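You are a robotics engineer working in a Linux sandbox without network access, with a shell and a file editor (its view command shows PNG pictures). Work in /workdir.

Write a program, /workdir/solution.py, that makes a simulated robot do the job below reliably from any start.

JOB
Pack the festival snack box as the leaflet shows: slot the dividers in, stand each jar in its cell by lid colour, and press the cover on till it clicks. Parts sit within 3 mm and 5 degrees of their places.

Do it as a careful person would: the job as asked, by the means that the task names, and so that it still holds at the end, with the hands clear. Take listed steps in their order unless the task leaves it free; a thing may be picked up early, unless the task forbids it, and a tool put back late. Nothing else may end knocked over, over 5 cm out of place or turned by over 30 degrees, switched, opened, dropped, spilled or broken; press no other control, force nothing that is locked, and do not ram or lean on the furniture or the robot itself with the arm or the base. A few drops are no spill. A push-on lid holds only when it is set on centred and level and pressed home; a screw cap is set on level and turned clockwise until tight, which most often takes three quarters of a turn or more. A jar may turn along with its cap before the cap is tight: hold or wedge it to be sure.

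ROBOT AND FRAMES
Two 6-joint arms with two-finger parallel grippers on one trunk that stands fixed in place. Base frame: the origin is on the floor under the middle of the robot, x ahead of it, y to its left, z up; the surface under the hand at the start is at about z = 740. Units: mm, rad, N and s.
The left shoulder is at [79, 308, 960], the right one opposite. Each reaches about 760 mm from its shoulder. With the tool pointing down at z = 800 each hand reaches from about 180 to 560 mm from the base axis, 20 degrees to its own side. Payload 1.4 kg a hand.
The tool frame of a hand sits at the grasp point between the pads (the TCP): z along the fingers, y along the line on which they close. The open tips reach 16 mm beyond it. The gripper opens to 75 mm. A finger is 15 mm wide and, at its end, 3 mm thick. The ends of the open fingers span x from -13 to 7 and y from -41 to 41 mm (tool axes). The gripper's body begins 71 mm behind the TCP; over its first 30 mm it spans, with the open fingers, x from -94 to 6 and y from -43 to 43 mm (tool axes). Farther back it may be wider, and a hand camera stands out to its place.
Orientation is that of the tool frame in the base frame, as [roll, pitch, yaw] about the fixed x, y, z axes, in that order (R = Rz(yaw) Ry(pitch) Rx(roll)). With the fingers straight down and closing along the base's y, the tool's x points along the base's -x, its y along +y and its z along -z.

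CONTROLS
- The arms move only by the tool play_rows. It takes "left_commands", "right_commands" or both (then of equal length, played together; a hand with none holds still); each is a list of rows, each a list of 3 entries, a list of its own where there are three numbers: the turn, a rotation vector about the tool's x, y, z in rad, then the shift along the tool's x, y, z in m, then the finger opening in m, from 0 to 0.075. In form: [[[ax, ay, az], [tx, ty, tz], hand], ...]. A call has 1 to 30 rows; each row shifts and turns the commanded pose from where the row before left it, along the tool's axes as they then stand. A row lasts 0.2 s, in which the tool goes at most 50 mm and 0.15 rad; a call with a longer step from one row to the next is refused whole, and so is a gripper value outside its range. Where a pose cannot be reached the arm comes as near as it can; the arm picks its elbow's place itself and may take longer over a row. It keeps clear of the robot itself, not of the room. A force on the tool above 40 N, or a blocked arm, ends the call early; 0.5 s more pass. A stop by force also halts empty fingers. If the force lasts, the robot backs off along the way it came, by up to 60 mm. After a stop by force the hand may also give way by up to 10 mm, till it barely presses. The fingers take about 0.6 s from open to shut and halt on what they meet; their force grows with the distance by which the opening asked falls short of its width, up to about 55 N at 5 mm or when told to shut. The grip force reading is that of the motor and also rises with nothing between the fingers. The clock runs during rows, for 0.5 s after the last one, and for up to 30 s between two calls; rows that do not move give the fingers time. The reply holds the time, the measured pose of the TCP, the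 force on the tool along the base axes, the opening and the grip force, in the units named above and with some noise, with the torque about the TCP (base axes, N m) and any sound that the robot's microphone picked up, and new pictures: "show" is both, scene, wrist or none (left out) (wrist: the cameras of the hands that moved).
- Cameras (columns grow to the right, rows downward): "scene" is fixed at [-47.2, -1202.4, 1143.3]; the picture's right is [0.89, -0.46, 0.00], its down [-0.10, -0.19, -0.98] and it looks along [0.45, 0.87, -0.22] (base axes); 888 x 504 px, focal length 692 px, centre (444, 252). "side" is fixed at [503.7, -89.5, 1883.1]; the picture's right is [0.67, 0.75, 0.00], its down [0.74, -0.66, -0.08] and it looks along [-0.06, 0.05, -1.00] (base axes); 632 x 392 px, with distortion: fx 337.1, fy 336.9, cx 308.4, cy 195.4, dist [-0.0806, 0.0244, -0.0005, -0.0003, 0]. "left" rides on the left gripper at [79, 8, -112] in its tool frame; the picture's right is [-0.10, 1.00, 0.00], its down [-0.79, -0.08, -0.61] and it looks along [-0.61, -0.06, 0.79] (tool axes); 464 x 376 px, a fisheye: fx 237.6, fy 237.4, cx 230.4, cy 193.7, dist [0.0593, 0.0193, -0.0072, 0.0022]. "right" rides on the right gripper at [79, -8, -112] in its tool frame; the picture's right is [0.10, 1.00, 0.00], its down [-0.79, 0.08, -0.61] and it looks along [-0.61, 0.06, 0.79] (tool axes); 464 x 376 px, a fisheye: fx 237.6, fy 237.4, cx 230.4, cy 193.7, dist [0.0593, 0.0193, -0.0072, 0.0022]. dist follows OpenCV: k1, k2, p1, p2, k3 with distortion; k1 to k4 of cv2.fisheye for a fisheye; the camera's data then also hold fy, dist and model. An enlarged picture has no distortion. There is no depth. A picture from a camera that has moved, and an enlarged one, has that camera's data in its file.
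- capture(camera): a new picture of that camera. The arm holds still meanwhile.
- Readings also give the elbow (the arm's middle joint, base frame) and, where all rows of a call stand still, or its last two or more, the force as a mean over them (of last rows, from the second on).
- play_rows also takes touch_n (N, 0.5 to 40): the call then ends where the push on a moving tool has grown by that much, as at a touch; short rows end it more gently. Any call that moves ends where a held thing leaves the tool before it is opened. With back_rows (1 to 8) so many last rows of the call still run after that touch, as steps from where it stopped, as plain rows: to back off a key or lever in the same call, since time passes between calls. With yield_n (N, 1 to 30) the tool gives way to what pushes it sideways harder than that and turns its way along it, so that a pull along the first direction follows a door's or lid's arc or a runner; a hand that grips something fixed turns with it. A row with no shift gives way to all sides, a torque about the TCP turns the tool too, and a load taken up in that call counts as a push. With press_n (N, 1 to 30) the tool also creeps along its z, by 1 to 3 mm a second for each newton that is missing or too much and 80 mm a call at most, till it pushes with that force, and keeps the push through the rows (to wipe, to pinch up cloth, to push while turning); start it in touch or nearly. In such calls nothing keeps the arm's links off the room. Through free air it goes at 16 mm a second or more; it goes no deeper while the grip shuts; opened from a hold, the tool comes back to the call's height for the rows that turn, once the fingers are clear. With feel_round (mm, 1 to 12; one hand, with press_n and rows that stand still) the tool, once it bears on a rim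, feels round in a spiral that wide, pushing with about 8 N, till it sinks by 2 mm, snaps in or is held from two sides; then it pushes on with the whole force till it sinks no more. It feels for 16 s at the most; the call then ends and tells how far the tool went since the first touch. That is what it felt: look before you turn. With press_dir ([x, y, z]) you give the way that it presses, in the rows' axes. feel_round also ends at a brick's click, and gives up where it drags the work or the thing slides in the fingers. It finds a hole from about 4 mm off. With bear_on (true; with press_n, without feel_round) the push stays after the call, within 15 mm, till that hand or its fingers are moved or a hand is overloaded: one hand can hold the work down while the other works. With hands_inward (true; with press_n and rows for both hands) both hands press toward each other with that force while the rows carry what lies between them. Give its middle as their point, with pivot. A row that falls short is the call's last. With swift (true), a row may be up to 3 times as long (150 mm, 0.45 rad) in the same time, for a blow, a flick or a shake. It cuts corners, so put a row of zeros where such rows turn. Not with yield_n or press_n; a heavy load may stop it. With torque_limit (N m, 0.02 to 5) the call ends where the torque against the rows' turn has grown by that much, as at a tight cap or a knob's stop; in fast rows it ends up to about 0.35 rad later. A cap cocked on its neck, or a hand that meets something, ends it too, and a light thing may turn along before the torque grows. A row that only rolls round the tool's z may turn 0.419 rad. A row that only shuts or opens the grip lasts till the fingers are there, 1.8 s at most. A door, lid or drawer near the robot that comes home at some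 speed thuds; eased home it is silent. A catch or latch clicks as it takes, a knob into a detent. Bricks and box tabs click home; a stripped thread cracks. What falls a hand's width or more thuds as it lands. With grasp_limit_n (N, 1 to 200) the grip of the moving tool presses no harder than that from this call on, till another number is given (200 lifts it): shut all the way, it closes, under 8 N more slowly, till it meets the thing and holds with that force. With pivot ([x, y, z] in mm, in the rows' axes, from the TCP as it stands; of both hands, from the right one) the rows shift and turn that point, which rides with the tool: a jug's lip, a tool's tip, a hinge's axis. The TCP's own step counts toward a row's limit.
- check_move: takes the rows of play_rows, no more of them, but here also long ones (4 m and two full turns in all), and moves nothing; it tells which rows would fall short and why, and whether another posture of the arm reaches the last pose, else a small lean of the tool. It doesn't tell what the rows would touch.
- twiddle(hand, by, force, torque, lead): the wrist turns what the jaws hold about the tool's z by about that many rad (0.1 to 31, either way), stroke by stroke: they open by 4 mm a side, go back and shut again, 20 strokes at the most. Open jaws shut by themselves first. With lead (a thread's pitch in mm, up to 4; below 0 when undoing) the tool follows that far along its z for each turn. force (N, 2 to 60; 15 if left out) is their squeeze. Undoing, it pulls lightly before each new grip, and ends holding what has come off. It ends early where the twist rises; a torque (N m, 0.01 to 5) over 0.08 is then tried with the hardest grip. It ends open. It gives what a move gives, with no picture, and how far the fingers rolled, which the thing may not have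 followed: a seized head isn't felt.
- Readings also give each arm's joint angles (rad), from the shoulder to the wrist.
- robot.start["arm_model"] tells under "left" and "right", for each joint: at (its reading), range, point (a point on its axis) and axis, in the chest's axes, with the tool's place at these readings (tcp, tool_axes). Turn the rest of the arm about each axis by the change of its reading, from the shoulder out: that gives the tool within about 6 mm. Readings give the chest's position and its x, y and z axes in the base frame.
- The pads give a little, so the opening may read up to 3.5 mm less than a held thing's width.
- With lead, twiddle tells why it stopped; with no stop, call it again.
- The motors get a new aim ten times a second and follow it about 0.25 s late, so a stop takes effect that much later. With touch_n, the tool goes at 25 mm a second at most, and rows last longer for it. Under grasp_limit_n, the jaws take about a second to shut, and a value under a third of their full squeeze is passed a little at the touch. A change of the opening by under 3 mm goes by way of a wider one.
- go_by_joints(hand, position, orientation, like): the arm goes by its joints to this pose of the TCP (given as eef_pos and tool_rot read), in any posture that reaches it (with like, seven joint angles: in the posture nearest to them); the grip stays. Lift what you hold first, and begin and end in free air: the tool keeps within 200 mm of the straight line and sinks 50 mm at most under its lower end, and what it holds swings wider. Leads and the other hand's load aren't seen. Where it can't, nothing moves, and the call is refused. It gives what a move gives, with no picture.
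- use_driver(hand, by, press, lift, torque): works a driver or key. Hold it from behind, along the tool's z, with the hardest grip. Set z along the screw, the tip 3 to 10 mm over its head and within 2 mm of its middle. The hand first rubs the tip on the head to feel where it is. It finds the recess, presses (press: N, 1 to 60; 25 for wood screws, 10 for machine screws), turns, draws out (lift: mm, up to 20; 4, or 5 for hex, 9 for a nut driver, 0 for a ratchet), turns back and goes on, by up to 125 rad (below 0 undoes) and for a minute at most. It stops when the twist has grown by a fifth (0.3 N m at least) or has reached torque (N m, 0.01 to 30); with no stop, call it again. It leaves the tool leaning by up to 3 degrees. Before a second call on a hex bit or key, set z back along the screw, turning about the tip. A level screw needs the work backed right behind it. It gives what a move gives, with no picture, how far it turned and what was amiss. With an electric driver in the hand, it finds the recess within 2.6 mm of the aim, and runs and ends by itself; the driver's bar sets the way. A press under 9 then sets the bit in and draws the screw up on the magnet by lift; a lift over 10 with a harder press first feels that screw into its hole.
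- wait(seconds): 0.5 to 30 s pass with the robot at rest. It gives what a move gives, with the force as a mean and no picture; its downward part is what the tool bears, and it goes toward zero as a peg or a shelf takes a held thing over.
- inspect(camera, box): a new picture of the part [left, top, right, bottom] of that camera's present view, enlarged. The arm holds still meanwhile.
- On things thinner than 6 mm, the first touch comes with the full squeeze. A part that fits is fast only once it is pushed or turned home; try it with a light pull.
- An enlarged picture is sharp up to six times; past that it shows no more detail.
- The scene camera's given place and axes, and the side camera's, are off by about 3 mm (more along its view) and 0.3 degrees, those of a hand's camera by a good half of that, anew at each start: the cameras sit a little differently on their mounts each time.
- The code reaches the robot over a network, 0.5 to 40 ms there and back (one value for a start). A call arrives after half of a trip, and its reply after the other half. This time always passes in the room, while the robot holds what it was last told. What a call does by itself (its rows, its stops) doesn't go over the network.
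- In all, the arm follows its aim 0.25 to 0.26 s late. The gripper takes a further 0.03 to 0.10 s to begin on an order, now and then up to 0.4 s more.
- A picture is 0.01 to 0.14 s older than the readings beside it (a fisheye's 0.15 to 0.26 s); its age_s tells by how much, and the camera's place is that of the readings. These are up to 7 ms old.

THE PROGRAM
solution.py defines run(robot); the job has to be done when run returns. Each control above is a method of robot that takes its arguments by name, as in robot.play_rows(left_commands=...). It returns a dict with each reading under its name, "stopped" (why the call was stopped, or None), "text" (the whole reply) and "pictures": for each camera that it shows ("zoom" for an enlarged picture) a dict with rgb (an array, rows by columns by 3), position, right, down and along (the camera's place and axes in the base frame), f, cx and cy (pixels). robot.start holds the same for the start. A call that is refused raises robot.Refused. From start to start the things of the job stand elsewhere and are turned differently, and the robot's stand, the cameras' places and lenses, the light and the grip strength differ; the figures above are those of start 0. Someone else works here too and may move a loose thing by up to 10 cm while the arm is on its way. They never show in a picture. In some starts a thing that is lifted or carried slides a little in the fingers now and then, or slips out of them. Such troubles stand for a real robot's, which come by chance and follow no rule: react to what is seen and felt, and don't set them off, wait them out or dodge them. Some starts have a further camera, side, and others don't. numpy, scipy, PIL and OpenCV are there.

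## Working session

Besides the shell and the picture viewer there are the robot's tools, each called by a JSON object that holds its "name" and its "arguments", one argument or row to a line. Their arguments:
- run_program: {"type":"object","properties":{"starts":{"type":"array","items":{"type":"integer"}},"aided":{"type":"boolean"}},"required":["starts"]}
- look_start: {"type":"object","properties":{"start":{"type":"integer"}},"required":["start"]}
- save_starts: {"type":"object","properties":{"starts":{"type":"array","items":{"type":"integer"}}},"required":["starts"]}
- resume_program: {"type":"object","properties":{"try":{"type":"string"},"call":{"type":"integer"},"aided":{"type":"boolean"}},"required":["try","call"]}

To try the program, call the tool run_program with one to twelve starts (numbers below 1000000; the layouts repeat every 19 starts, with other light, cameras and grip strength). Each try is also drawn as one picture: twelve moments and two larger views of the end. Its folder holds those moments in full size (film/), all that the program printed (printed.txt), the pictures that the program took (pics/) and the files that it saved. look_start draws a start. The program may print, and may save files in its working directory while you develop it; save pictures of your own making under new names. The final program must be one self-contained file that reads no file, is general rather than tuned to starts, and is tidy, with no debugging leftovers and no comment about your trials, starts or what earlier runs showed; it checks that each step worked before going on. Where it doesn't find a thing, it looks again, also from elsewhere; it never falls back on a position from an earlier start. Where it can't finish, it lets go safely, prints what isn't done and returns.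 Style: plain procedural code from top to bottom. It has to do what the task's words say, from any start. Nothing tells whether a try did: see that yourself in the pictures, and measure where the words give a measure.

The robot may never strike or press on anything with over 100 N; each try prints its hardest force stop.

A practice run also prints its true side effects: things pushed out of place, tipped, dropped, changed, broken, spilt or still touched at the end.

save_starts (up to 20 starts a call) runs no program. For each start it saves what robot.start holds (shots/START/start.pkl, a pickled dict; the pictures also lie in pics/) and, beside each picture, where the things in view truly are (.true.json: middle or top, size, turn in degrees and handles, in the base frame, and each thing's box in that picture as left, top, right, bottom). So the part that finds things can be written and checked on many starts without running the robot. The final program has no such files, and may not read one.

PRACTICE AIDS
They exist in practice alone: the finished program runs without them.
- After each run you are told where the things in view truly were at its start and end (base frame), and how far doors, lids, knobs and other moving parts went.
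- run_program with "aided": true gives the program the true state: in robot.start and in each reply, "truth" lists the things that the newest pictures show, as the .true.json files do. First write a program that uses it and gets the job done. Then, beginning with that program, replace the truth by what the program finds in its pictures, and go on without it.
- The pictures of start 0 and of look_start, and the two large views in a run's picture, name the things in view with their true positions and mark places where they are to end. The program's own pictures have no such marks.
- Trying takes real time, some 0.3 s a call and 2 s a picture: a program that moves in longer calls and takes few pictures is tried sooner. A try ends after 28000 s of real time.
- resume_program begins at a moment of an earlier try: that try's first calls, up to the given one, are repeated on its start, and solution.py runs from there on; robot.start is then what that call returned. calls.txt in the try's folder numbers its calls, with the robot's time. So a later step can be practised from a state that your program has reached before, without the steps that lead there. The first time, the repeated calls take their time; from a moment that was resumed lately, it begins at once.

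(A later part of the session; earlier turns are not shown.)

{"name": "run_program", "arguments": {
  "starts": [182,183,184,185,186,187,188,189,190,191,192,193]
}}

```text
start 182: the program ran to its end; ended at 1020 s after 399 calls; force stops 0; side effects: none; picture: runs/043_start182/film.png
truly, at the start (base frame, mm): long divider middle [342.0, 50.0, 766.0], turned -90.0 degrees; long divider middle [380.0, 50.0, 766.0], turned -90.0 degrees; short divider middle [332.0, 330.0, 766.0], turned -90.0 degrees; short divider middle [367.0, 330.0, 766.0], turned -90.0 degrees; short divider middle [402.0, 330.0, 766.0], turned -90.0 degrees; boondi jar middle [462.0, -275.0, 778.0], turned -90.0 degrees; laddu jar middle [540.0, -115.0, 778.0], turned 117.0 degrees; murukku jar middle [372.0, -200.0, 778.0], turned -90.0 degrees; chegodi jar middle [623.0, -253.0, 778.0], turned 36.0 degrees; murukku jar middle [462.0, -125.0, 778.0], turned -90.0 degrees; chegodi jar middle [372.0, -350.0, 778.0], turned -90.0 degrees; chegodi jar middle [650.0, -162.0, 778.0], turned 39.0 degrees; murukku jar middle [452.0, -366.0, 778.0], turned 57.0 degrees; chegodi jar middle [372.0, -125.0, 778.0], turned -90.0 degrees; murukku jar middle [618.0, -376.0, 778.0], turned 13.0 degrees; laddu jar middle [380.0, -266.0, 778.0], turned -2.0 degrees
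truly, at the end (base frame, mm): long divider middle [546.0, 50.0, 770.0], turned -90.0 degrees; long divider middle [488.0, 50.0, 770.0], turned -90.0 degrees; short divider middle [517.0, 50.0, 770.0], turned 180.0 degrees; short divider middle [517.0, 108.0, 770.0], turned 180.0 degrees; short divider middle [517.0, -8.0, 770.0], turned 180.0 degrees; boondi jar middle [458.0, -36.0, 782.0], turned -134.0 degrees; laddu jar middle [459.0, 21.0, 782.0], turned 132.0 degrees; murukku jar middle [518.0, 136.0, 782.0], turned -75.0 degrees; chegodi jar middle [576.0, -37.0, 782.0], turned 81.0 degrees; murukku jar middle [576.0, 21.0, 782.0], turned -89.0 degrees; chegodi jar middle [517.0, 20.0, 782.0], turned 0.0 degrees; chegodi jar middle [458.0, 137.0, 782.0], turned 70.0 degrees; murukku jar middle [518.0, -36.0, 782.0], turned 133.0 degrees; chegodi jar middle [517.0, 79.0, 782.0], turned -90.0 degrees; murukku jar middle [459.0, 80.0, 782.0], turned 59.0 degrees; laddu jar middle [575.0, 78.0, 782.0], turned 89.0 degrees
The box is packed and its cover has clicked.

start 183: the program ran to its end; ended at 976 s after 383 calls; force stops 0; side effects: none; picture: runs/043_start183/film.png
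truly, at the start (base frame, mm): long divider middle [342.0, 50.0, 766.0], turned -90.0 degrees; long divider middle [380.0, 50.0, 766.0], turned -90.0 degrees; short divider middle [332.0, 330.0, 766.0], turned -90.0 degrees; short divider middle [367.0, 330.0, 766.0], turned -90.0 degrees; short divider middle [402.0, 330.0, 766.0], turned -90.0 degrees; boondi jar middle [462.0, -275.0, 778.0], turned -90.0 degrees; laddu jar middle [631.0, -121.0, 778.0], turned -120.0 degrees; murukku jar middle [382.0, -191.0, 778.0], turned 62.0 degrees; chegodi jar middle [624.0, -291.0, 778.0], turned 38.0 degrees; murukku jar middle [462.0, -125.0, 778.0], turned -90.0 degrees; chegodi jar middle [327.0, -353.0, 778.0], turned 101.0 degrees; chegodi jar middle [594.0, -192.0, 778.0], turned 22.0 degrees; murukku jar middle [473.0, -339.0, 778.0], turned 82.0 degrees; chegodi jar middle [372.0, -125.0, 778.0], turned -90.0 degrees; murukku jar middle [598.0, -370.0, 778.0], turned 159.0 degrees; laddu jar middle [404.0, -300.0, 778.0], turned -96.0 degrees
truly, at the end (base frame, mm): long divider middle [546.0, 51.0, 770.0], turned -90.0 degrees; long divider middle [488.0, 51.0, 770.0], turned -90.0 degrees; short divider middle [517.0, -7.0, 770.0], turned 180.0 degrees; short divider middle [517.0, 50.0, 770.0], turned 180.0 degrees; short divider middle [517.0, 109.0, 770.0], turned 180.0 degrees; boondi jar middle [458.0, -35.0, 782.0], turned 15.0 degrees; laddu jar middle [575.0, 78.0, 782.0], turned -105.0 degrees; murukku jar middle [459.0, 80.0, 782.0], turned 77.0 degrees; chegodi jar middle [575.0, -36.0, 782.0], turned 83.0 degrees; murukku jar middle [518.0, 138.0, 782.0], turned -105.0 degrees; chegodi jar middle [458.0, 138.0, 782.0], turned -154.0 degrees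; chegodi jar middle [518.0, 21.0, 782.0], turned 52.0 degrees; murukku jar middle [518.0, -37.0, 782.0], turned 142.0 degrees; chegodi jar middle [517.0, 80.0, 782.0], turned -75.0 degrees; murukku jar middle [575.0, 20.0, 782.0], turned -172.0 degrees; laddu jar middle [459.0, 21.0, 782.0], turned -66.0 degrees
The box is packed and its cover has clicked.

start 184: the program crashed; ended at 1108 s after 432 calls; force stops 0; side effects: none; picture: runs/043_start184/film.png
truly, at the start (base frame, mm): long divider middle [292.0, 50.0, 766.0], turned -90.0 degrees; long divider middle [330.0, 50.0, 766.0], turned -90.0 degrees; short divider middle [282.0, 330.0, 766.0], turned -90.0 degrees; short divider middle [317.0, 330.0, 766.0], turned -90.0 degrees; short divider middle [352.0, 330.0, 766.0], turned -90.0 degrees; boondi jar middle [412.0, -275.0, 778.0], turned -90.0 degrees; laddu jar middle [570.0, -134.0, 778.0], turned -28.0 degrees; murukku jar middle [322.0, -200.0, 778.0], turned -90.0 degrees; chegodi jar middle [557.0, -294.0, 778.0], turned 21.0 degrees; murukku jar middle [451.0, -118.0, 778.0], turned -177.0 degrees; chegodi jar middle [271.0, -382.0, 778.0], turned -16.0 degrees; chegodi jar middle [570.0, -214.0, 778.0], turned 70.0 degrees; murukku jar middle [421.0, -353.0, 778.0], turned 80.0 degrees; chegodi jar middle [322.0, -125.0, 778.0], turned -90.0 degrees; murukku jar middle [485.0, -347.0, 778.0], turned -10.0 degrees; laddu jar middle [342.0, -302.0, 778.0], turned 53.0 degrees
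truly, at the end (base frame, mm): long divider middle [496.0, 50.0, 770.0], turned -90.0 degrees; long divider middle [438.0, 50.0, 770.0], turned -90.0 degrees; short divider middle [467.0, -8.0, 770.0], turned -180.0 degrees; short divider middle [467.0, 51.0, 770.0], turned -180.0 degrees; short divider middle [467.0, 108.0, 770.0], turned -180.0 degrees; boondi jar middle [410.0, -36.0, 782.0], turned -45.0 degrees; laddu jar middle [526.0, 80.0, 782.0], turned -13.0 degrees; murukku jar middle [410.0, 80.0, 782.0], turned -60.0 degrees; chegodi jar middle [468.0, 80.0, 782.0], turned 65.0 degrees; murukku jar middle [467.0, 138.0, 782.0], turned 168.0 degrees; chegodi jar middle [410.0, 138.0, 782.0], turned 61.0 degrees; chegodi jar middle [468.0, 21.0, 782.0], turned 115.0 degrees; murukku jar middle [466.0, -36.0, 782.0], turned -160.0 degrees; chegodi jar middle [524.0, -36.0, 782.0], turned -75.0 degrees; murukku jar middle [526.0, 22.0, 782.0], turned 50.0 degrees; laddu jar middle [410.0, 22.0, 782.0], turned 23.0 degrees
Traceback (most recent call last):
  File "solution.py", line 1748, in run
    not_done = pack_box(w)
  File "solution.py", line 1743, in pack_box
    return not_done + ['the box is out of its place'] * box_has_moved(w)
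                      ~~~~~~~~~~~~~~~~~~~~~~~~~~~~~~~~^~~~~~~~~~~~~~~~~~
TypeError: can't multiply sequence by non-int of type 'numpy.bool'

start 185: the program ran to its end; ended at 1038 s after 403 calls; force stops 0; side effects: none; picture: runs/043_start185/film.png
truly, at the start (base frame, mm): long divider middle [292.0, 50.0, 766.0], turned -90.0 degrees; long divider middle [330.0, 50.0, 766.0], turned -90.0 degrees; short divider middle [282.0, 330.0, 766.0], turned -90.0 degrees; short divider middle [317.0, 330.0, 766.0], turned -90.0 degrees; short divider middle [352.0, 330.0, 766.0], turned -90.0 degrees; boondi jar middle [430.0, -260.0, 778.0], turned -101.0 degrees; laddu jar middle [542.0, -136.0, 778.0], turned -15.0 degrees; murukku jar middle [322.0, -200.0, 778.0], turned -90.0 degrees; chegodi jar middle [502.0, -275.0, 778.0], turned -90.0 degrees; murukku jar middle [412.0, -125.0, 778.0], turned -90.0 degrees; chegodi jar middle [333.0, -385.0, 778.0], turned 143.0 degrees; chegodi jar middle [593.0, -241.0, 778.0], turned -143.0 degrees; murukku jar middle [432.0, -371.0, 778.0], turned 135.0 degrees; chegodi jar middle [322.0, -125.0, 778.0], turned -90.0 degrees; murukku jar middle [579.0, -323.0, 778.0], turned -14.0 degrees; laddu jar middle [288.0, -300.0, 778.0], turned 124.0 degrees
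truly, at the end (base frame, mm): long divider middle [496.0, 50.0, 770.0], turned -90.0 degrees; long divider middle [438.0, 50.0, 770.0], turned -90.0 degrees; short divider middle [467.0, -8.0, 770.0], turned -180.0 degrees; short divider middle [467.0, 50.0, 770.0], turned -180.0 degrees; short divider middle [467.0, 108.0, 770.0], turned -180.0 degrees; boondi jar middle [409.0, -38.0, 782.0], turned -146.0 degrees; laddu jar middle [525.0, 80.0, 782.0], turned 16.0 degrees; murukku jar middle [467.0, 136.0, 782.0], turned -90.0 degrees; chegodi jar middle [409.0, 138.0, 782.0], turned -60.0 degrees; murukku jar middle [468.0, -38.0, 782.0], turned 0.0 degrees; chegodi jar middle [468.0, 22.0, 782.0], turned -157.0 degrees; chegodi jar middle [468.0, 80.0, 782.0], turned -113.0 degrees; murukku jar middle [409.0, 80.0, 782.0], turned 165.0 degrees; chegodi jar middle [525.0, -37.0, 782.0], turned -75.0 degrees; murukku jar middle [525.0, 22.0, 782.0], turned 16.0 degrees; laddu jar middle [409.0, 20.0, 782.0], turned 93.0 degrees
The box is packed and its cover has clicked.

start 186: the program ran to its end; ended at 966 s after 398 calls; force stops 0; side effects: none; picture: runs/043_start186/film.png
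truly, at the start (base frame, mm): long divider middle [392.0, 50.0, 766.0], turned -90.0 degrees; long divider middle [430.0, 50.0, 766.0], turned -90.0 degrees; short divider middle [382.0, 330.0, 766.0], turned -90.0 degrees; short divider middle [417.0, 330.0, 766.0], turned -90.0 degrees; short divider middle [452.0, 330.0, 766.0], turned -90.0 degrees; boondi jar middle [539.0, -284.0, 778.0], turned 111.0 degrees; laddu jar middle [602.0, -125.0, 778.0], turned -90.0 degrees; murukku jar middle [422.0, -200.0, 778.0], turned -90.0 degrees; chegodi jar middle [672.0, -256.0, 778.0], turned 149.0 degrees; murukku jar middle [512.0, -125.0, 778.0], turned -90.0 degrees; chegodi jar middle [390.0, -341.0, 778.0], turned -122.0 degrees; chegodi jar middle [685.0, -157.0, 778.0], turned -4.0 degrees; murukku jar middle [512.0, -350.0, 778.0], turned -90.0 degrees; chegodi jar middle [422.0, -125.0, 778.0], turned -90.0 degrees; murukku jar middle [643.0, -352.0, 778.0], turned 27.0 degrees; laddu jar middle [405.0, -270.0, 778.0], turned 103.0 degrees
truly, at the end (base frame, mm): long divider middle [597.0, 50.0, 770.0], turned -90.0 degrees; long divider middle [539.0, 50.0, 770.0], turned -90.0 degrees; short divider middle [568.0, 107.0, 770.0], turned 180.0 degrees; short divider middle [568.0, 50.0, 770.0], turned 180.0 degrees; short divider middle [568.0, -8.0, 770.0], turned 180.0 degrees; boondi jar middle [510.0, -37.0, 782.0], turned 141.0 degrees; laddu jar middle [510.0, 21.0, 782.0], turned -75.0 degrees; murukku jar middle [569.0, 137.0, 782.0], turned -75.0 degrees; chegodi jar middle [625.0, -38.0, 782.0], turned -166.0 degrees; murukku jar middle [568.0, -38.0, 782.0], turned -74.0 degrees; chegodi jar middle [569.0, 21.0, 782.0], turned -122.0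 degrees; chegodi jar middle [509.0, 136.0, 782.0], turned 26.0 degrees; murukku jar middle [510.0, 78.0, 782.0], turned -31.0 degrees; chegodi jar middle [569.0, 77.0, 782.0], turned -90.0 degrees; murukku jar middle [625.0, 21.0, 782.0], turned 27.0 degrees; laddu jar middle [626.0, 79.0, 782.0], turned 178.0 degrees
The box is packed and its cover has clicked.

start 187: the program ran to its end; ended at 1138 s after 462 calls; force stops 0; side effects: none; picture: runs/043_start187/film.png
truly, at the start (base frame, mm): long divider middle [392.0, 100.0, 766.0], turned -90.0 degrees; long divider middle [430.0, 100.0, 766.0], turned -90.0 degrees; short divider middle [382.0, 380.0, 766.0], turned -90.0 degrees; short divider middle [417.0, 380.0, 766.0], turned -90.0 degrees; short divider middle [452.0, 380.0, 766.0], turned -90.0 degrees; boondi jar middle [512.0, -225.0, 778.0], turned -90.0 degrees; laddu jar middle [657.0, -65.0, 778.0], turned 85.0 degrees; murukku jar middle [422.0, -150.0, 778.0], turned -90.0 degrees; chegodi jar middle [682.0, -209.0, 778.0], turned 55.0 degrees; murukku jar middle [512.0, -75.0, 778.0], turned -90.0 degrees; chegodi jar middle [392.0, -330.0, 778.0], turned 166.0 degrees; chegodi jar middle [602.0, -150.0, 778.0], turned -90.0 degrees; murukku jar middle [505.0, -288.0, 778.0], turned -105.0 degrees; chegodi jar middle [422.0, -75.0, 778.0], turned -90.0 degrees; murukku jar middle [640.0, -297.0, 778.0], turned 74.0 degrees; laddu jar middle [437.0, -247.0, 778.0], turned -13.0 degrees
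truly, at the end (base frame, mm): long divider middle [596.0, 100.0, 770.0], turned -90.0 degrees; long divider middle [538.0, 100.0, 770.0], turned -90.0 degrees; short divider middle [567.0, 42.0, 770.0], turned 180.0 degrees; short divider middle [567.0, 100.0, 770.0], turned 180.0 degrees; short divider middle [568.0, 157.0, 770.0], turned 180.0 degrees; boondi jar middle [509.0, 14.0, 782.0], turned -61.0 degrees; laddu jar middle [509.0, 72.0, 782.0], turned 99.0 degrees; murukku jar middle [568.0, 188.0, 782.0], turned -91.0 degrees; chegodi jar middle [624.0, 13.0, 782.0], turned 99.0 degrees; murukku jar middle [625.0, 71.0, 782.0], turned -91.0 degrees; chegodi jar middle [509.0, 186.0, 782.0], turned 149.0 degrees; chegodi jar middle [567.0, 72.0, 782.0], turned -61.0 degrees; murukku jar middle [510.0, 131.0, 782.0], turned -106.0 degrees; chegodi jar middle [567.0, 129.0, 782.0], turned -91.0 degrees; murukku jar middle [569.0, 13.0, 782.0], turned 118.0 degrees; laddu jar middle [626.0, 129.0, 782.0], turned 75.0 degrees
The box is packed and its cover has clicked.

start 188: the program ran to its end; ended at 1061 s after 431 calls; force stops 0; side effects: none; picture: runs/043_start188/film.png
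truly, at the start (base frame, mm): long divider middle [342.0, 50.0, 766.0], turned -90.0 degrees; long divider middle [380.0, 50.0, 766.0], turned -90.0 degrees; short divider middle [332.0, 330.0, 766.0], turned -90.0 degrees; short divider middle [367.0, 330.0, 766.0], turned -90.0 degrees; short divider middle [402.0, 330.0, 766.0], turned -90.0 degrees; boondi jar middle [426.0, -261.0, 778.0], turned -89.0 degrees; laddu jar middle [526.0, -123.0, 778.0], turned -118.0 degrees; murukku jar middle [383.0, -201.0, 778.0], turned 95.0 degrees; chegodi jar middle [580.0, -280.0, 778.0], turned -18.0 degrees; murukku jar middle [461.0, -139.0, 778.0], turned 175.0 degrees; chegodi jar middle [372.0, -350.0, 778.0], turned -90.0 degrees; chegodi jar middle [630.0, -175.0, 778.0], turned 49.0 degrees; murukku jar middle [492.0, -338.0, 778.0], turned -73.0 degrees; chegodi jar middle [372.0, -125.0, 778.0], turned -90.0 degrees; murukku jar middle [615.0, -349.0, 778.0], turned -105.0 degrees; laddu jar middle [338.0, -273.0, 778.0], turned -131.0 degrees
truly, at the end (base frame, mm): long divider middle [546.0, 50.0, 770.0], turned -90.0 degrees; long divider middle [488.0, 50.0, 770.0], turned -90.0 degrees; short divider middle [517.0, 50.0, 770.0], turned 180.0 degrees; short divider middle [517.0, 108.0, 770.0], turned 180.0 degrees; short divider middle [517.0, -8.0, 770.0], turned 0.0 degrees; boondi jar middle [459.0, -37.0, 782.0], turned 32.0 degrees; laddu jar middle [575.0, 79.0, 782.0], turned -117.0 degrees; murukku jar middle [518.0, 136.0, 782.0], turned 96.0 degrees; chegodi jar middle [518.0, 22.0, 782.0], turned 28.0 degrees; murukku jar middle [574.0, 21.0, 782.0], turned 175.0 degrees; chegodi jar middle [459.0, 138.0, 782.0], turned 15.0 degrees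; chegodi jar middle [576.0, -37.0, 782.0], turned 79.0 degrees; murukku jar middle [517.0, -37.0, 782.0], turned 2.0 degrees; chegodi jar middle [517.0, 79.0, 782.0], turned -75.0 degrees; murukku jar middle [459.0, 80.0, 782.0], turned -74.0 degrees; laddu jar middle [459.0, 22.0, 782.0], turned -100.0 degrees
The box is packed and its cover has clicked.

start 189: the program ran to its end; ended at 1050 s after 413 calls; force stops 0; side effects: none; picture: runs/043_start189/film.png
truly, at the start (base frame, mm): long divider middle [342.0, 150.0, 766.0], turned -90.0 degrees; long divider middle [380.0, 150.0, 766.0], turned -90.0 degrees; short divider middle [332.0, 430.0, 766.0], turned -90.0 degrees; short divider middle [367.0, 430.0, 766.0], turned -90.0 degrees; short divider middle [402.0, 430.0, 766.0], turned -90.0 degrees; boondi jar middle [454.0, -168.0, 778.0], turned -14.0 degrees; laddu jar middle [546.0, -66.0, 778.0], turned -172.0 degrees; murukku jar middle [372.0, -100.0, 778.0], turned -90.0 degrees; chegodi jar middle [582.0, -177.0, 778.0], turned 166.0 degrees; murukku jar middle [462.0, -25.0, 778.0], turned -90.0 degrees; chegodi jar middle [385.0, -239.0, 778.0], turned -6.0 degrees; chegodi jar middle [636.0, -89.0, 778.0], turned -139.0 degrees; murukku jar middle [462.0, -250.0, 778.0], turned -90.0 degrees; chegodi jar middle [372.0, -25.0, 778.0], turned -90.0 degrees; murukku jar middle [528.0, -286.0, 778.0], turned -31.0 degrees; laddu jar middle [371.0, -164.0, 778.0], turned 10.0 degrees
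truly, at the end (base frame, mm): long divider middle [546.0, 150.0, 770.0], turned -90.0 degrees; long divider middle [488.0, 150.0, 770.0], turned -90.0 degrees; short divider middle [517.0, 92.0, 770.0], turned -180.0 degrees; short divider middle [517.0, 150.0, 770.0], turned -180.0 degrees; short divider middle [518.0, 208.0, 770.0], turned 180.0 degrees; boondi jar middle [459.0, 63.0, 782.0], turned 0.0 degrees; laddu jar middle [458.0, 121.0, 782.0], turned -172.0 degrees; murukku jar middle [517.0, 236.0, 782.0], turned 14.0 degrees; chegodi jar middle [460.0, 238.0, 782.0], turned -75.0 degrees; murukku jar middle [576.0, 122.0, 782.0], turned -91.0 degrees; chegodi jar middle [518.0, 180.0, 782.0], turned -7.0 degrees; chegodi jar middle [517.0, 121.0, 782.0], turned -109.0 degrees; murukku jar middle [460.0, 180.0, 782.0], turned -106.0 degrees; chegodi jar middle [575.0, 62.0, 782.0], turned -91.0 degrees; murukku jar middle [516.0, 63.0, 782.0], turned -1.0 degrees; laddu jar middle [576.0, 179.0, 782.0], turned 24.0 degrees
The box is packed and its cover has clicked.

start 190: the program ran to its end; ended at 174 s after 50 calls; force stops 0; side effects: none; picture: runs/043_start190/film.png
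truly, at the start (base frame, mm): long divider middle [392.0, 0.0, 766.0], turned -90.0 degrees; long divider middle [430.0, 0.0, 766.0], turned -90.0 degrees; short divider middle [382.0, 280.0, 766.0], turned -90.0 degrees; short divider middle [417.0, 280.0, 766.0], turned -90.0 degrees; short divider middle [452.0, 280.0, 766.0], turned -90.0 degrees; boondi jar middle [512.0, -325.0, 778.0], turned -90.0 degrees; laddu jar middle [680.0, -200.0, 778.0], turned 146.0 degrees; murukku jar middle [422.0, -250.0, 778.0], turned -90.0 degrees; chegodi jar middle [602.0, -325.0, 778.0], turned -90.0 degrees; murukku jar middle [512.0, -175.0, 778.0], turned -90.0 degrees; chegodi jar middle [447.0, -407.0, 778.0], turned 117.0 degrees; chegodi jar middle [670.0, -281.0, 778.0], turned -43.0 degrees; murukku jar middle [539.0, -391.0, 778.0], turned 131.0 degrees; chegodi jar middle [422.0, -175.0, 778.0], turned -90.0 degrees; murukku jar middle [697.0, -365.0, 778.0], turned 57.0 degrees; laddu jar middle [422.0, -325.0, 778.0], turned -90.0 degrees
truly, at the end (base frame, mm): long divider middle [392.0, 0.0, 766.0], turned -90.0 degrees; long divider middle [430.0, 0.0, 766.0], turned -90.0 degrees; short divider middle [382.0, 280.0, 766.0], turned -90.0 degrees; short divider middle [417.0, 280.0, 766.0], turned -90.0 degrees; short divider middle [452.0, 280.0, 766.0], turned -90.0 degrees; boondi jar middle [512.0, -325.0, 778.0], turned -90.0 degrees; laddu jar middle [680.0, -200.0, 778.0], turned 146.0 degrees; murukku jar middle [422.0, -250.0, 778.0], turned -90.0 degrees; chegodi jar middle [602.0, -325.0, 778.0], turned -90.0 degrees; murukku jar middle [512.0, -175.0, 778.0], turned -90.0 degrees; chegodi jar middle [447.0, -407.0, 778.0], turned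 117.0 degrees; chegodi jar middle [670.0, -281.0, 778.0], turned -43.0 degrees; murukku jar middle [539.0, -391.0, 778.0], turned 131.0 degrees; chegodi jar middle [422.0, -175.0, 778.0], turned -90.0 degrees; murukku jar middle [697.0, -365.0, 778.0], turned 57.0 degrees; laddu jar middle [422.0, -325.0, 778.0], turned -90.0 degrees
Not done: everything, as the leaflet could not be read.

start 191: the program ran to its end; ended at 1208 s after 480 calls; force stops 0; side effects: none; picture: runs/043_start191/film.png
truly, at the start (base frame, mm): long divider middle [392.0, 150.0, 766.0], turned -90.0 degrees; long divider middle [430.0, 150.0, 766.0], turned -90.0 degrees; short divider middle [382.0, 430.0, 766.0], turned -90.0 degrees; short divider middle [417.0, 430.0, 766.0], turned -90.0 degrees; short divider middle [452.0, 430.0, 766.0], turned -90.0 degrees; boondi jar middle [512.0, -175.0, 778.0], turned -90.0 degrees; laddu jar middle [602.0, -25.0, 778.0], turned -90.0 degrees; murukku jar middle [422.0, -100.0, 778.0], turned -90.0 degrees; chegodi jar middle [667.0, -116.0, 778.0], turned -1.0 degrees; murukku jar middle [483.0, -8.0, 778.0], turned -12.0 degrees; chegodi jar middle [410.0, -267.0, 778.0], turned 103.0 degrees; chegodi jar middle [664.0, -42.0, 778.0], turned 86.0 degrees; murukku jar middle [512.0, -250.0, 778.0], turned -90.0 degrees; chegodi jar middle [422.0, -25.0, 778.0], turned -90.0 degrees; murukku jar middle [612.0, -201.0, 778.0], turned 34.0 degrees; laddu jar middle [441.0, -174.0, 778.0], turned 163.0 degrees
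truly, at the end (base frame, mm): long divider middle [596.0, 150.0, 770.0], turned -90.0 degrees; long divider middle [538.0, 150.0, 770.0], turned 90.0 degrees; short divider middle [568.0, 92.0, 770.0], turned 180.0 degrees; short divider middle [567.0, 150.0, 770.0], turned 180.0 degrees; short divider middle [567.0, 208.0, 770.0], turned 180.0 degrees; boondi jar middle [508.0, 63.0, 782.0], turned -59.0 degrees; laddu jar middle [508.0, 122.0, 782.0], turned -74.0 degrees; murukku jar middle [626.0, 121.0, 782.0], turned -90.0 degrees; chegodi jar middle [567.0, 122.0, 782.0], turned 15.0 degrees; murukku jar middle [568.0, 237.0, 782.0], turned 62.0 degrees; chegodi jar middle [568.0, 179.0, 782.0], turned -166.0 degrees; chegodi jar middle [510.0, 237.0, 782.0], turned 146.0 degrees; murukku jar middle [508.0, 179.0, 782.0], turned 0.0 degrees; chegodi jar middle [625.0, 63.0, 782.0], turned -134.0 degrees; murukku jar middle [568.0, 63.0, 782.0], turned 79.0 degrees; laddu jar middle [625.0, 180.0, 782.0], turned 163.0 degrees
The box is packed and its cover has clicked.

start 192: the program ran to its end; ended at 1097 s after 436 calls; force stops 0; side effects: none; picture: runs/043_start192/film.png
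truly, at the start (base frame, mm): long divider middle [392.0, 0.0, 766.0], turned -90.0 degrees; long divider middle [430.0, 0.0, 766.0], turned -90.0 degrees; short divider middle [382.0, 280.0, 766.0], turned -90.0 degrees; short divider middle [417.0, 280.0, 766.0], turned -90.0 degrees; short divider middle [452.0, 280.0, 766.0], turned -90.0 degrees; boondi jar middle [522.0, -333.0, 778.0], turned -6.0 degrees; laddu jar middle [571.0, -185.0, 778.0], turned 55.0 degrees; murukku jar middle [422.0, -250.0, 778.0], turned -90.0 degrees; chegodi jar middle [692.0, -274.0, 778.0], turned -67.0 degrees; murukku jar middle [499.0, -187.0, 778.0], turned 171.0 degrees; chegodi jar middle [442.0, -427.0, 778.0], turned 101.0 degrees; chegodi jar middle [602.0, -250.0, 778.0], turned -90.0 degrees; murukku jar middle [512.0, -400.0, 778.0], turned -90.0 degrees; chegodi jar middle [435.0, -179.0, 778.0], turned 85.0 degrees; murukku jar middle [644.0, -352.0, 778.0], turned 93.0 degrees; laddu jar middle [422.0, -325.0, 778.0], turned -90.0 degrees
truly, at the end (base frame, mm): long divider middle [597.0, -1.0, 770.0], turned -90.0 degrees; long divider middle [539.0, 0.0, 770.0], turned -90.0 degrees; short divider middle [568.0, 57.0, 770.0], turned 0.0 degrees; short divider middle [568.0, -1.0, 770.0], turned 0.0 degrees; short divider middle [568.0, -58.0, 770.0], turned 0.0 degrees; boondi jar middle [510.0, -87.0, 782.0], turned -155.0 degrees; laddu jar middle [627.0, 29.0, 782.0], turned 116.0 degrees; murukku jar middle [511.0, 29.0, 782.0], turned -44.0 degrees; chegodi jar middle [511.0, 87.0, 782.0], turned -6.0 degrees; murukku jar middle [569.0, -88.0, 782.0], turned -147.0 degrees; chegodi jar middle [569.0, -30.0, 782.0], turned 147.0 degrees; chegodi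 jar middle [627.0, -88.0, 782.0], turned -44.0 degrees; murukku jar middle [570.0, 87.0, 782.0], turned 15.0 degrees; chegodi jar middle [568.0, 28.0, 782.0], turned 86.0 degrees; murukku jar middle [627.0, -28.0, 782.0], turned 124.0 degrees; laddu jar middle [511.0, -29.0, 782.0], turned -59.0 degrees
The box is packed and its cover has clicked.

start 193: the program ran to its end; ended at 1091 s after 435 calls; force stops 0; side effects: none; picture: runs/043_start193/film.png
truly, at the start (base frame, mm): long divider middle [292.0, 0.0, 766.0], turned -90.0 degrees; long divider middle [330.0, 0.0, 766.0], turned -90.0 degrees; short divider middle [282.0, 280.0, 766.0], turned -90.0 degrees; short divider middle [317.0, 280.0, 766.0], turned -90.0 degrees; short divider middle [352.0, 280.0, 766.0], turned -90.0 degrees; boondi jar middle [412.0, -325.0, 778.0], turned -90.0 degrees; laddu jar middle [546.0, -171.0, 778.0], turned 176.0 degrees; murukku jar middle [347.0, -242.0, 778.0], turned 1.0 degrees; chegodi jar middle [482.0, -313.0, 778.0], turned -42.0 degrees; murukku jar middle [445.0, -192.0, 778.0], turned 92.0 degrees; chegodi jar middle [264.0, -390.0, 778.0], turned 137.0 degrees; chegodi jar middle [583.0, -267.0, 778.0], turned -72.0 degrees; murukku jar middle [423.0, -428.0, 778.0], turned -118.0 degrees; chegodi jar middle [322.0, -175.0, 778.0], turned -90.0 degrees; murukku jar middle [545.0, -430.0, 778.0], turned -134.0 degrees; laddu jar middle [294.0, -315.0, 778.0], turned 2.0 degrees
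truly, at the end (base frame, mm): long divider middle [496.0, 1.0, 770.0], turned -90.0 degrees; long divider middle [438.0, 1.0, 770.0], turned -90.0 degrees; short divider middle [467.0, 1.0, 770.0], turned 0.0 degrees; short divider middle [467.0, 59.0, 770.0], turned 0.0 degrees; short divider middle [467.0, -58.0, 770.0], turned 0.0 degrees; boondi jar middle [525.0, 87.0, 782.0], turned -91.0 degrees; laddu jar middle [526.0, 29.0, 782.0], turned -153.0 degrees; murukku jar middle [467.0, -86.0, 782.0], turned -46.0 degrees; chegodi jar middle [467.0, -28.0, 782.0], turned 2.0 degrees; murukku jar middle [525.0, -28.0, 782.0], turned 120.0 degrees; chegodi jar middle [526.0, -86.0, 782.0], turned 166.0 degrees; chegodi jar middle [468.0, 30.0, 782.0], turned -28.0 degrees; murukku jar middle [410.0, 29.0, 782.0], turned -134.0 degrees; chegodi jar middle [409.0, 87.0, 782.0], turned -76.0 degrees; murukku jar middle [467.0, 88.0, 782.0], turned -75.0 degrees; laddu jar middle [410.0, -28.0, 782.0], turned -29.0 degrees
The box is packed and its cover has clicked.
```

```bash
cd /workdir; cat runs/043_start190/calls.txt; ls runs/043_start190/pics | head -80; cat my/mont.py
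```

```text
1 3.8 s play_rows
2 7.7 s play_rows
3 7.7 s inspect
4 12.6 s play_rows
5 12.6 s inspect
6 18.9 s play_rows
7 24.4 s play_rows
8 24.5 s inspect
9 29.2 s play_rows
10 29.2 s inspect
11 35.8 s play_rows
12 35.8 s inspect
13 40.4 s play_rows
14 40.4 s inspect
15 47.1 s play_rows
16 53.0 s play_rows
17 53.0 s inspect
18 59.1 s play_rows
19 65.7 s play_rows
20 66.6 s play_rows
21 66.6 s inspect
22 73.3 s play_rows
23 74.2 s play_rows
24 80.0 s play_rows
25 80.0 s inspect
26 85.9 s play_rows
27 91.9 s play_rows
28 91.9 s inspect
29 98.0 s play_rows
30 103.3 s play_rows
31 103.3 s inspect
32 108.9 s play_rows
33 114.8 s play_rows
34 114.9 s inspect
35 120.8 s play_rows
36 126.0 s play_rows
37 126.0 s inspect
38 131.4 s play_rows
39 136.9 s play_rows
40 136.9 s inspect
41 142.2 s play_rows
42 146.9 s play_rows
43 146.9 s inspect
44 151.8 s play_rows
45 157.9 s play_rows
46 157.9 s inspect
47 164.3 s play_rows
48 169.0 s play_rows
49 169.0 s inspect
50 174.0 s play_rows
000_left.json
000_left.png
000_right.json
000_right.png
000_scene.json
000_scene.png
000_side.json
000_side.png
004_zoom.json
004_zoom.png
006_zoom.json
006_zoom.png
011_zoom.json
011_zoom.png
013_zoom.json
013_zoom.png
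016_zoom.json
016_zoom.png
018_zoom.json
018_zoom.png
023_zoom.json
023_zoom.png
029_zoom.json
029_zoom.png
035_zoom.json
035_zoom.png
040_zoom.json
040_zoom.png
045_zoom.json
045_zoom.png
050_zoom.json
050_zoom.png
054_zoom.json
054_zoom.png
058_zoom.json
058_zoom.png
062_zoom.json
062_zoom.png
066_zoom.json
066_zoom.png
070_zoom.json
070_zoom.png
import sys,cv2,numpy as np
out=sys.argv[1]; cols=int(sys.argv[2]); sc=float(sys.argv[3]); fs=sys.argv[4:]
ims=[cv2.imread(f) for f in fs]
ims=[cv2.resize(i,None,fx=sc,fy=sc,interpolation=cv2.INTER_CUBIC if sc>1 else cv2.INTER_AREA) for i in ims]
h=max(i.shape[0] for i in ims); w=max(i.shape[1] for i in ims)
rows=(len(ims)+cols-1)//cols
M=np.zeros((rows*h,cols*w,3),np.uint8)
for k,i in enumerate(ims):
    cv2.putText(i,fs[k].split('/')[-1][:-4],(3,14),0,0.45,(255,255,255),1)
    M[k//cols*h:k//cols*h+i.shape[0],k%cols*w:k%cols*w+i.shape[1]]=i
cv2.imwrite(out,M)
```

View /workdir/runs/043_start190/film.png

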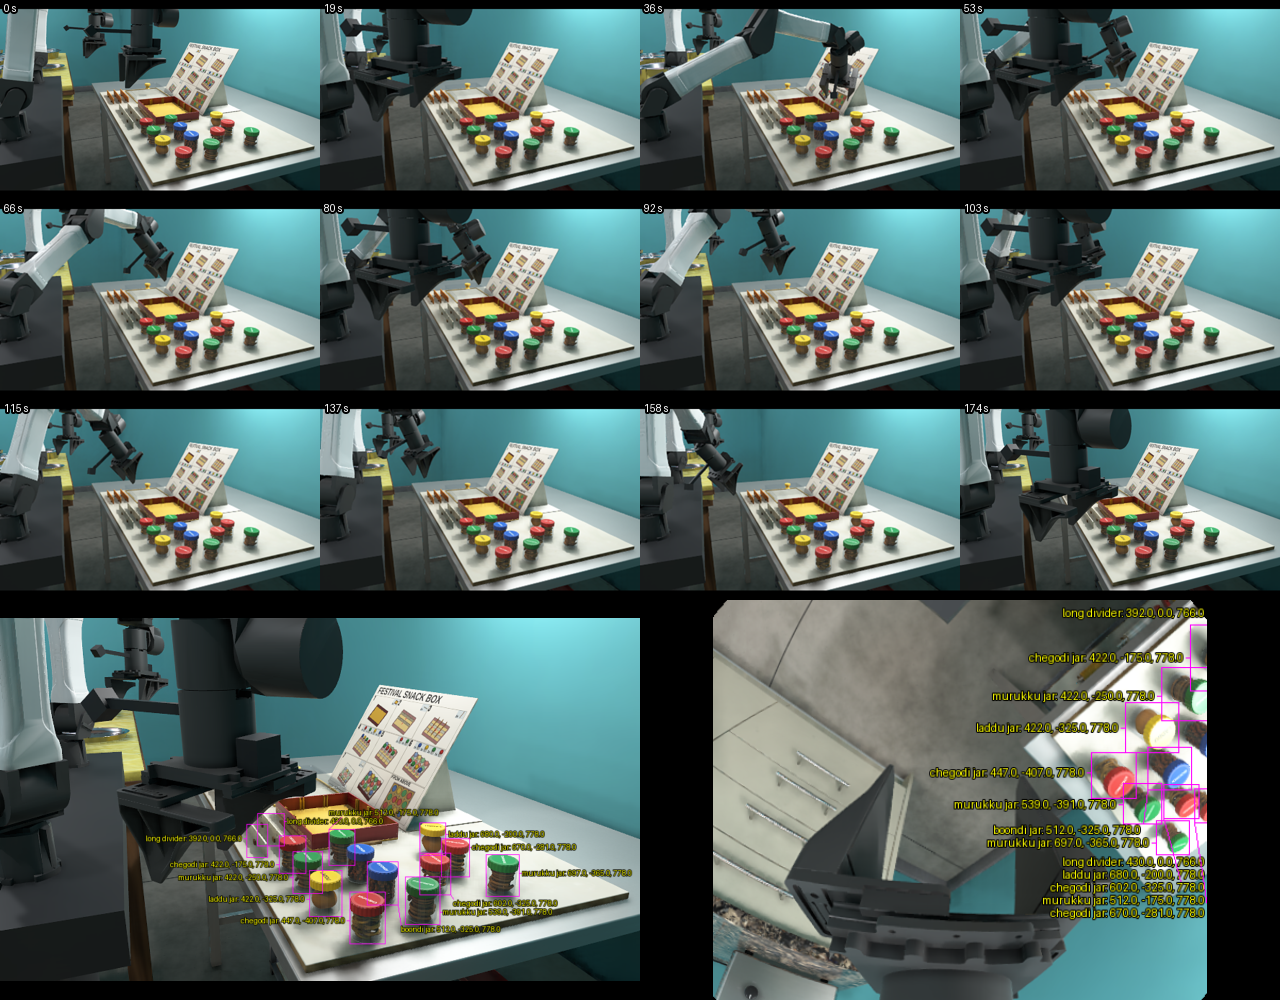

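```bash
cd /workdir && python my/mont.py my/a.png 5 0.42 runs/043_start190/pics/*_zoom.png; python -c "
import cv2;print(cv2.imread('my/a.png').shape, cv2.imread('runs/043_start190/pics/023_zoom.png').shape)"; cat runs/043_start190/pics/023_zoom.json; cat my/dbg.py; cat my/ed.py; ls my/*.py
```

```text
(780, 975, 3) (464, 464, 3)
{"position": [418.1, 48.8, 969.2], "right": [0.0901, 0.995, 0.044], "down": [0.3792, -0.0751, 0.9222], "along": [0.9209, -0.0665, -0.3841], "f": 261.9, "cx": 232.6, "cy": 311.8, "age_s": 0.227}import sys,pickle,time,glob,types,copy,os,json
for _f in sorted(glob.glob('/workdir/src/p*.py')): exec(compile(open(_f).read(),_f,'exec'))
np.set_printoptions(precision=2,suppress=True,linewidth=180)
def draw(pic,txt='',sc=1):
    im=np.ascontiguousarray(pic['rgb'][:,:,::-1].astype(np.uint8))
    if sc!=1: im=cv2.resize(im,None,fx=sc,fy=sc,interpolation=cv2.INTER_CUBIC)
    for name,seen,f,d in pic.get('fits',[]):
        if d is None: continue
        for p,g in zip(*d[:2]): cv2.circle(im,tuple(np.rint(((p+.5)*sc-.5)*16).astype(int)),14,((255,255,0) if seen else (0,0,0)) if g else (255,0,255),-1,cv2.LINE_AA,4)
    cv2.putText(im,txt,(3,im.shape[0]-8),0,.5,(255,255,255),1)
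    return im
def mont(ims,cols=4,out='/workdir/my/a.png',sc=1):
    ims=list(ims);h=max(i.shape[0] for i in ims);W=max(i.shape[1] for i in ims)
    ims=[np.pad(i,((0,h-i.shape[0]),(0,W-i.shape[1]),(0,0))) for i in ims]
    while len(ims)%cols: ims.append(ims[0]*0)
    M=np.vstack([np.hstack(ims[i:i+cols]) for i in range(0,len(ims),cols)])
    cv2.imwrite(out,cv2.resize(M,None,fx=sc,fy=sc,interpolation=cv2.INTER_AREA))
KIND={'long divider':'long','short divider':'short','boondi jar':'blue','laddu jar':'yellow','murukku jar':'green','chegodi jar':'red'}
def snaps(run):
    run=glob.glob(f'/workdir/runs/{run}')[0];start=pickle.load(open(run+'/start.pkl','rb'))
    files=sorted(glob.glob(run+'/pics/*_zoom.png'),key=lambda f:int(os.path.basename(f).split('_')[0]))
    with open(run+'/snaps.pkl','rb') as f:
        for file in files:
            try: s=pickle.load(f)
            except EOFError: return
            s['run']=run;s['file']=file;s['start']=start;yield s
def load(s):
    w=pickle.loads(s['w']);w['robot']=types.SimpleNamespace(start=s['start'])
    f=s['file']
    return w,picture_of(w,s['hand'],dict(s['shot'],rgb=cv2.imread(f)[:,:,::-1]))
def pk(f):
    out=[]
    with open(f,'rb') as h:
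        while True:
            try: out.append(pickle.load(h))
            except EOFError: return out
def drops(run):
    S={s['n']:s for s in snaps(run)}
    for d in pk(f'/workdir/runs/{run}/drops.pkl'):
        d['snaps']=[S[n] for n in d['ns']];d['run']=run
        if not d['ns']: print('no view',run,d['name']);continue
        tr0=d['snaps'][0]['start']['truth'];d['origin']=np.array(min(t['centre'] for t in tr0 if 'long' in t['name']))+[175,0,-14]
        old=[t['centre'] for n,s in S.items() if n<d['ns'][0] for t in s['truth'] if 'centre' in t]+[t['centre'] for t in tr0 if 'centre' in t]
        new=[t for s in d['snaps'] for t in s['truth'] if KIND.get(t['name'])==d['kind'] and min(length(np.array(old)-t['centre'],1))>2.5]
        d['true']=new[-1] if new else None
        yield d
import re,glob
def _file(a):
    fs=[f for f in sorted(glob.glob('/workdir/src/p*.py')) if a in open(f).read()];assert len(fs)==1,(a,fs);return fs[0]
def sub(a,b,p=None):
    p=p or _file(a);s=open(p).read();assert s.count(a)==1,(p,a,s.count(a));open(p,'w').write(s.replace(a,b))
def subf(name,new):
    p=_file('def '+name+'(');s=open(p).read()
    m=re.compile(r'^def '+name+r'\(.*?\n(?=\n\n|\Z)',re.S|re.M).search(s);assert m,name
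    open(p,'w').write(s[:m.start()]+new.lstrip('\n')+s[m.end():] if new else s[:m.start()]+s[m.end()+2:])
my/acc.py
my/ba.py
my/c1.py
my/cal.py
my/cov.py
my/dbg.py
my/dev.py
my/disc.py
my/e1.py
my/e10.py
my/e11.py
my/e12.py
my/e13.py
my/e14.py
my/e15.py
my/e2.py
my/e3.py
my/e4.py
my/e5.py
my/e6.py
my/e7.py
my/e8.py
my/e9.py
my/ed.py
my/ev.py
my/fake.py
my/fall.py
my/kin.py
my/l1.py
my/l2.py
my/last.py
my/m1.py
my/m10.py
my/m11.py
my/m12.py
my/m13.py
my/m14.py
my/m15.py
my/m16.py
my/m2.py
my/m3.py
my/m4.py
my/m5.py
my/m6.py
my/m7.py
my/m8.py
my/m9.py
my/mc.py
my/mc2.py
my/mont.py
my/mv0.py
my/mv1.py
my/n1.py
my/n10.py
my/n11.py
my/n12.py
my/n2.py
my/n3.py
my/n4.py
my/n5.py
my/n6.py
my/n7.py
my/n8.py
my/n9.py
my/names.py
my/pl.py
my/plantest.py
my/rec.py
my/show.py
my/solution_pre034.py
my/solution_pre038.py
my/solution_run032.py
my/solution_run039.py
my/solution_run043.py
my/t.py
my/track.py
my/tri.py
my/tshort.py
my/ver.py
my/vis.py
my/x1.py
my/x10.py
my/x11.py
my/x5.py
my/x6.py
my/x7.py
my/x8.py
my/x9.py
```

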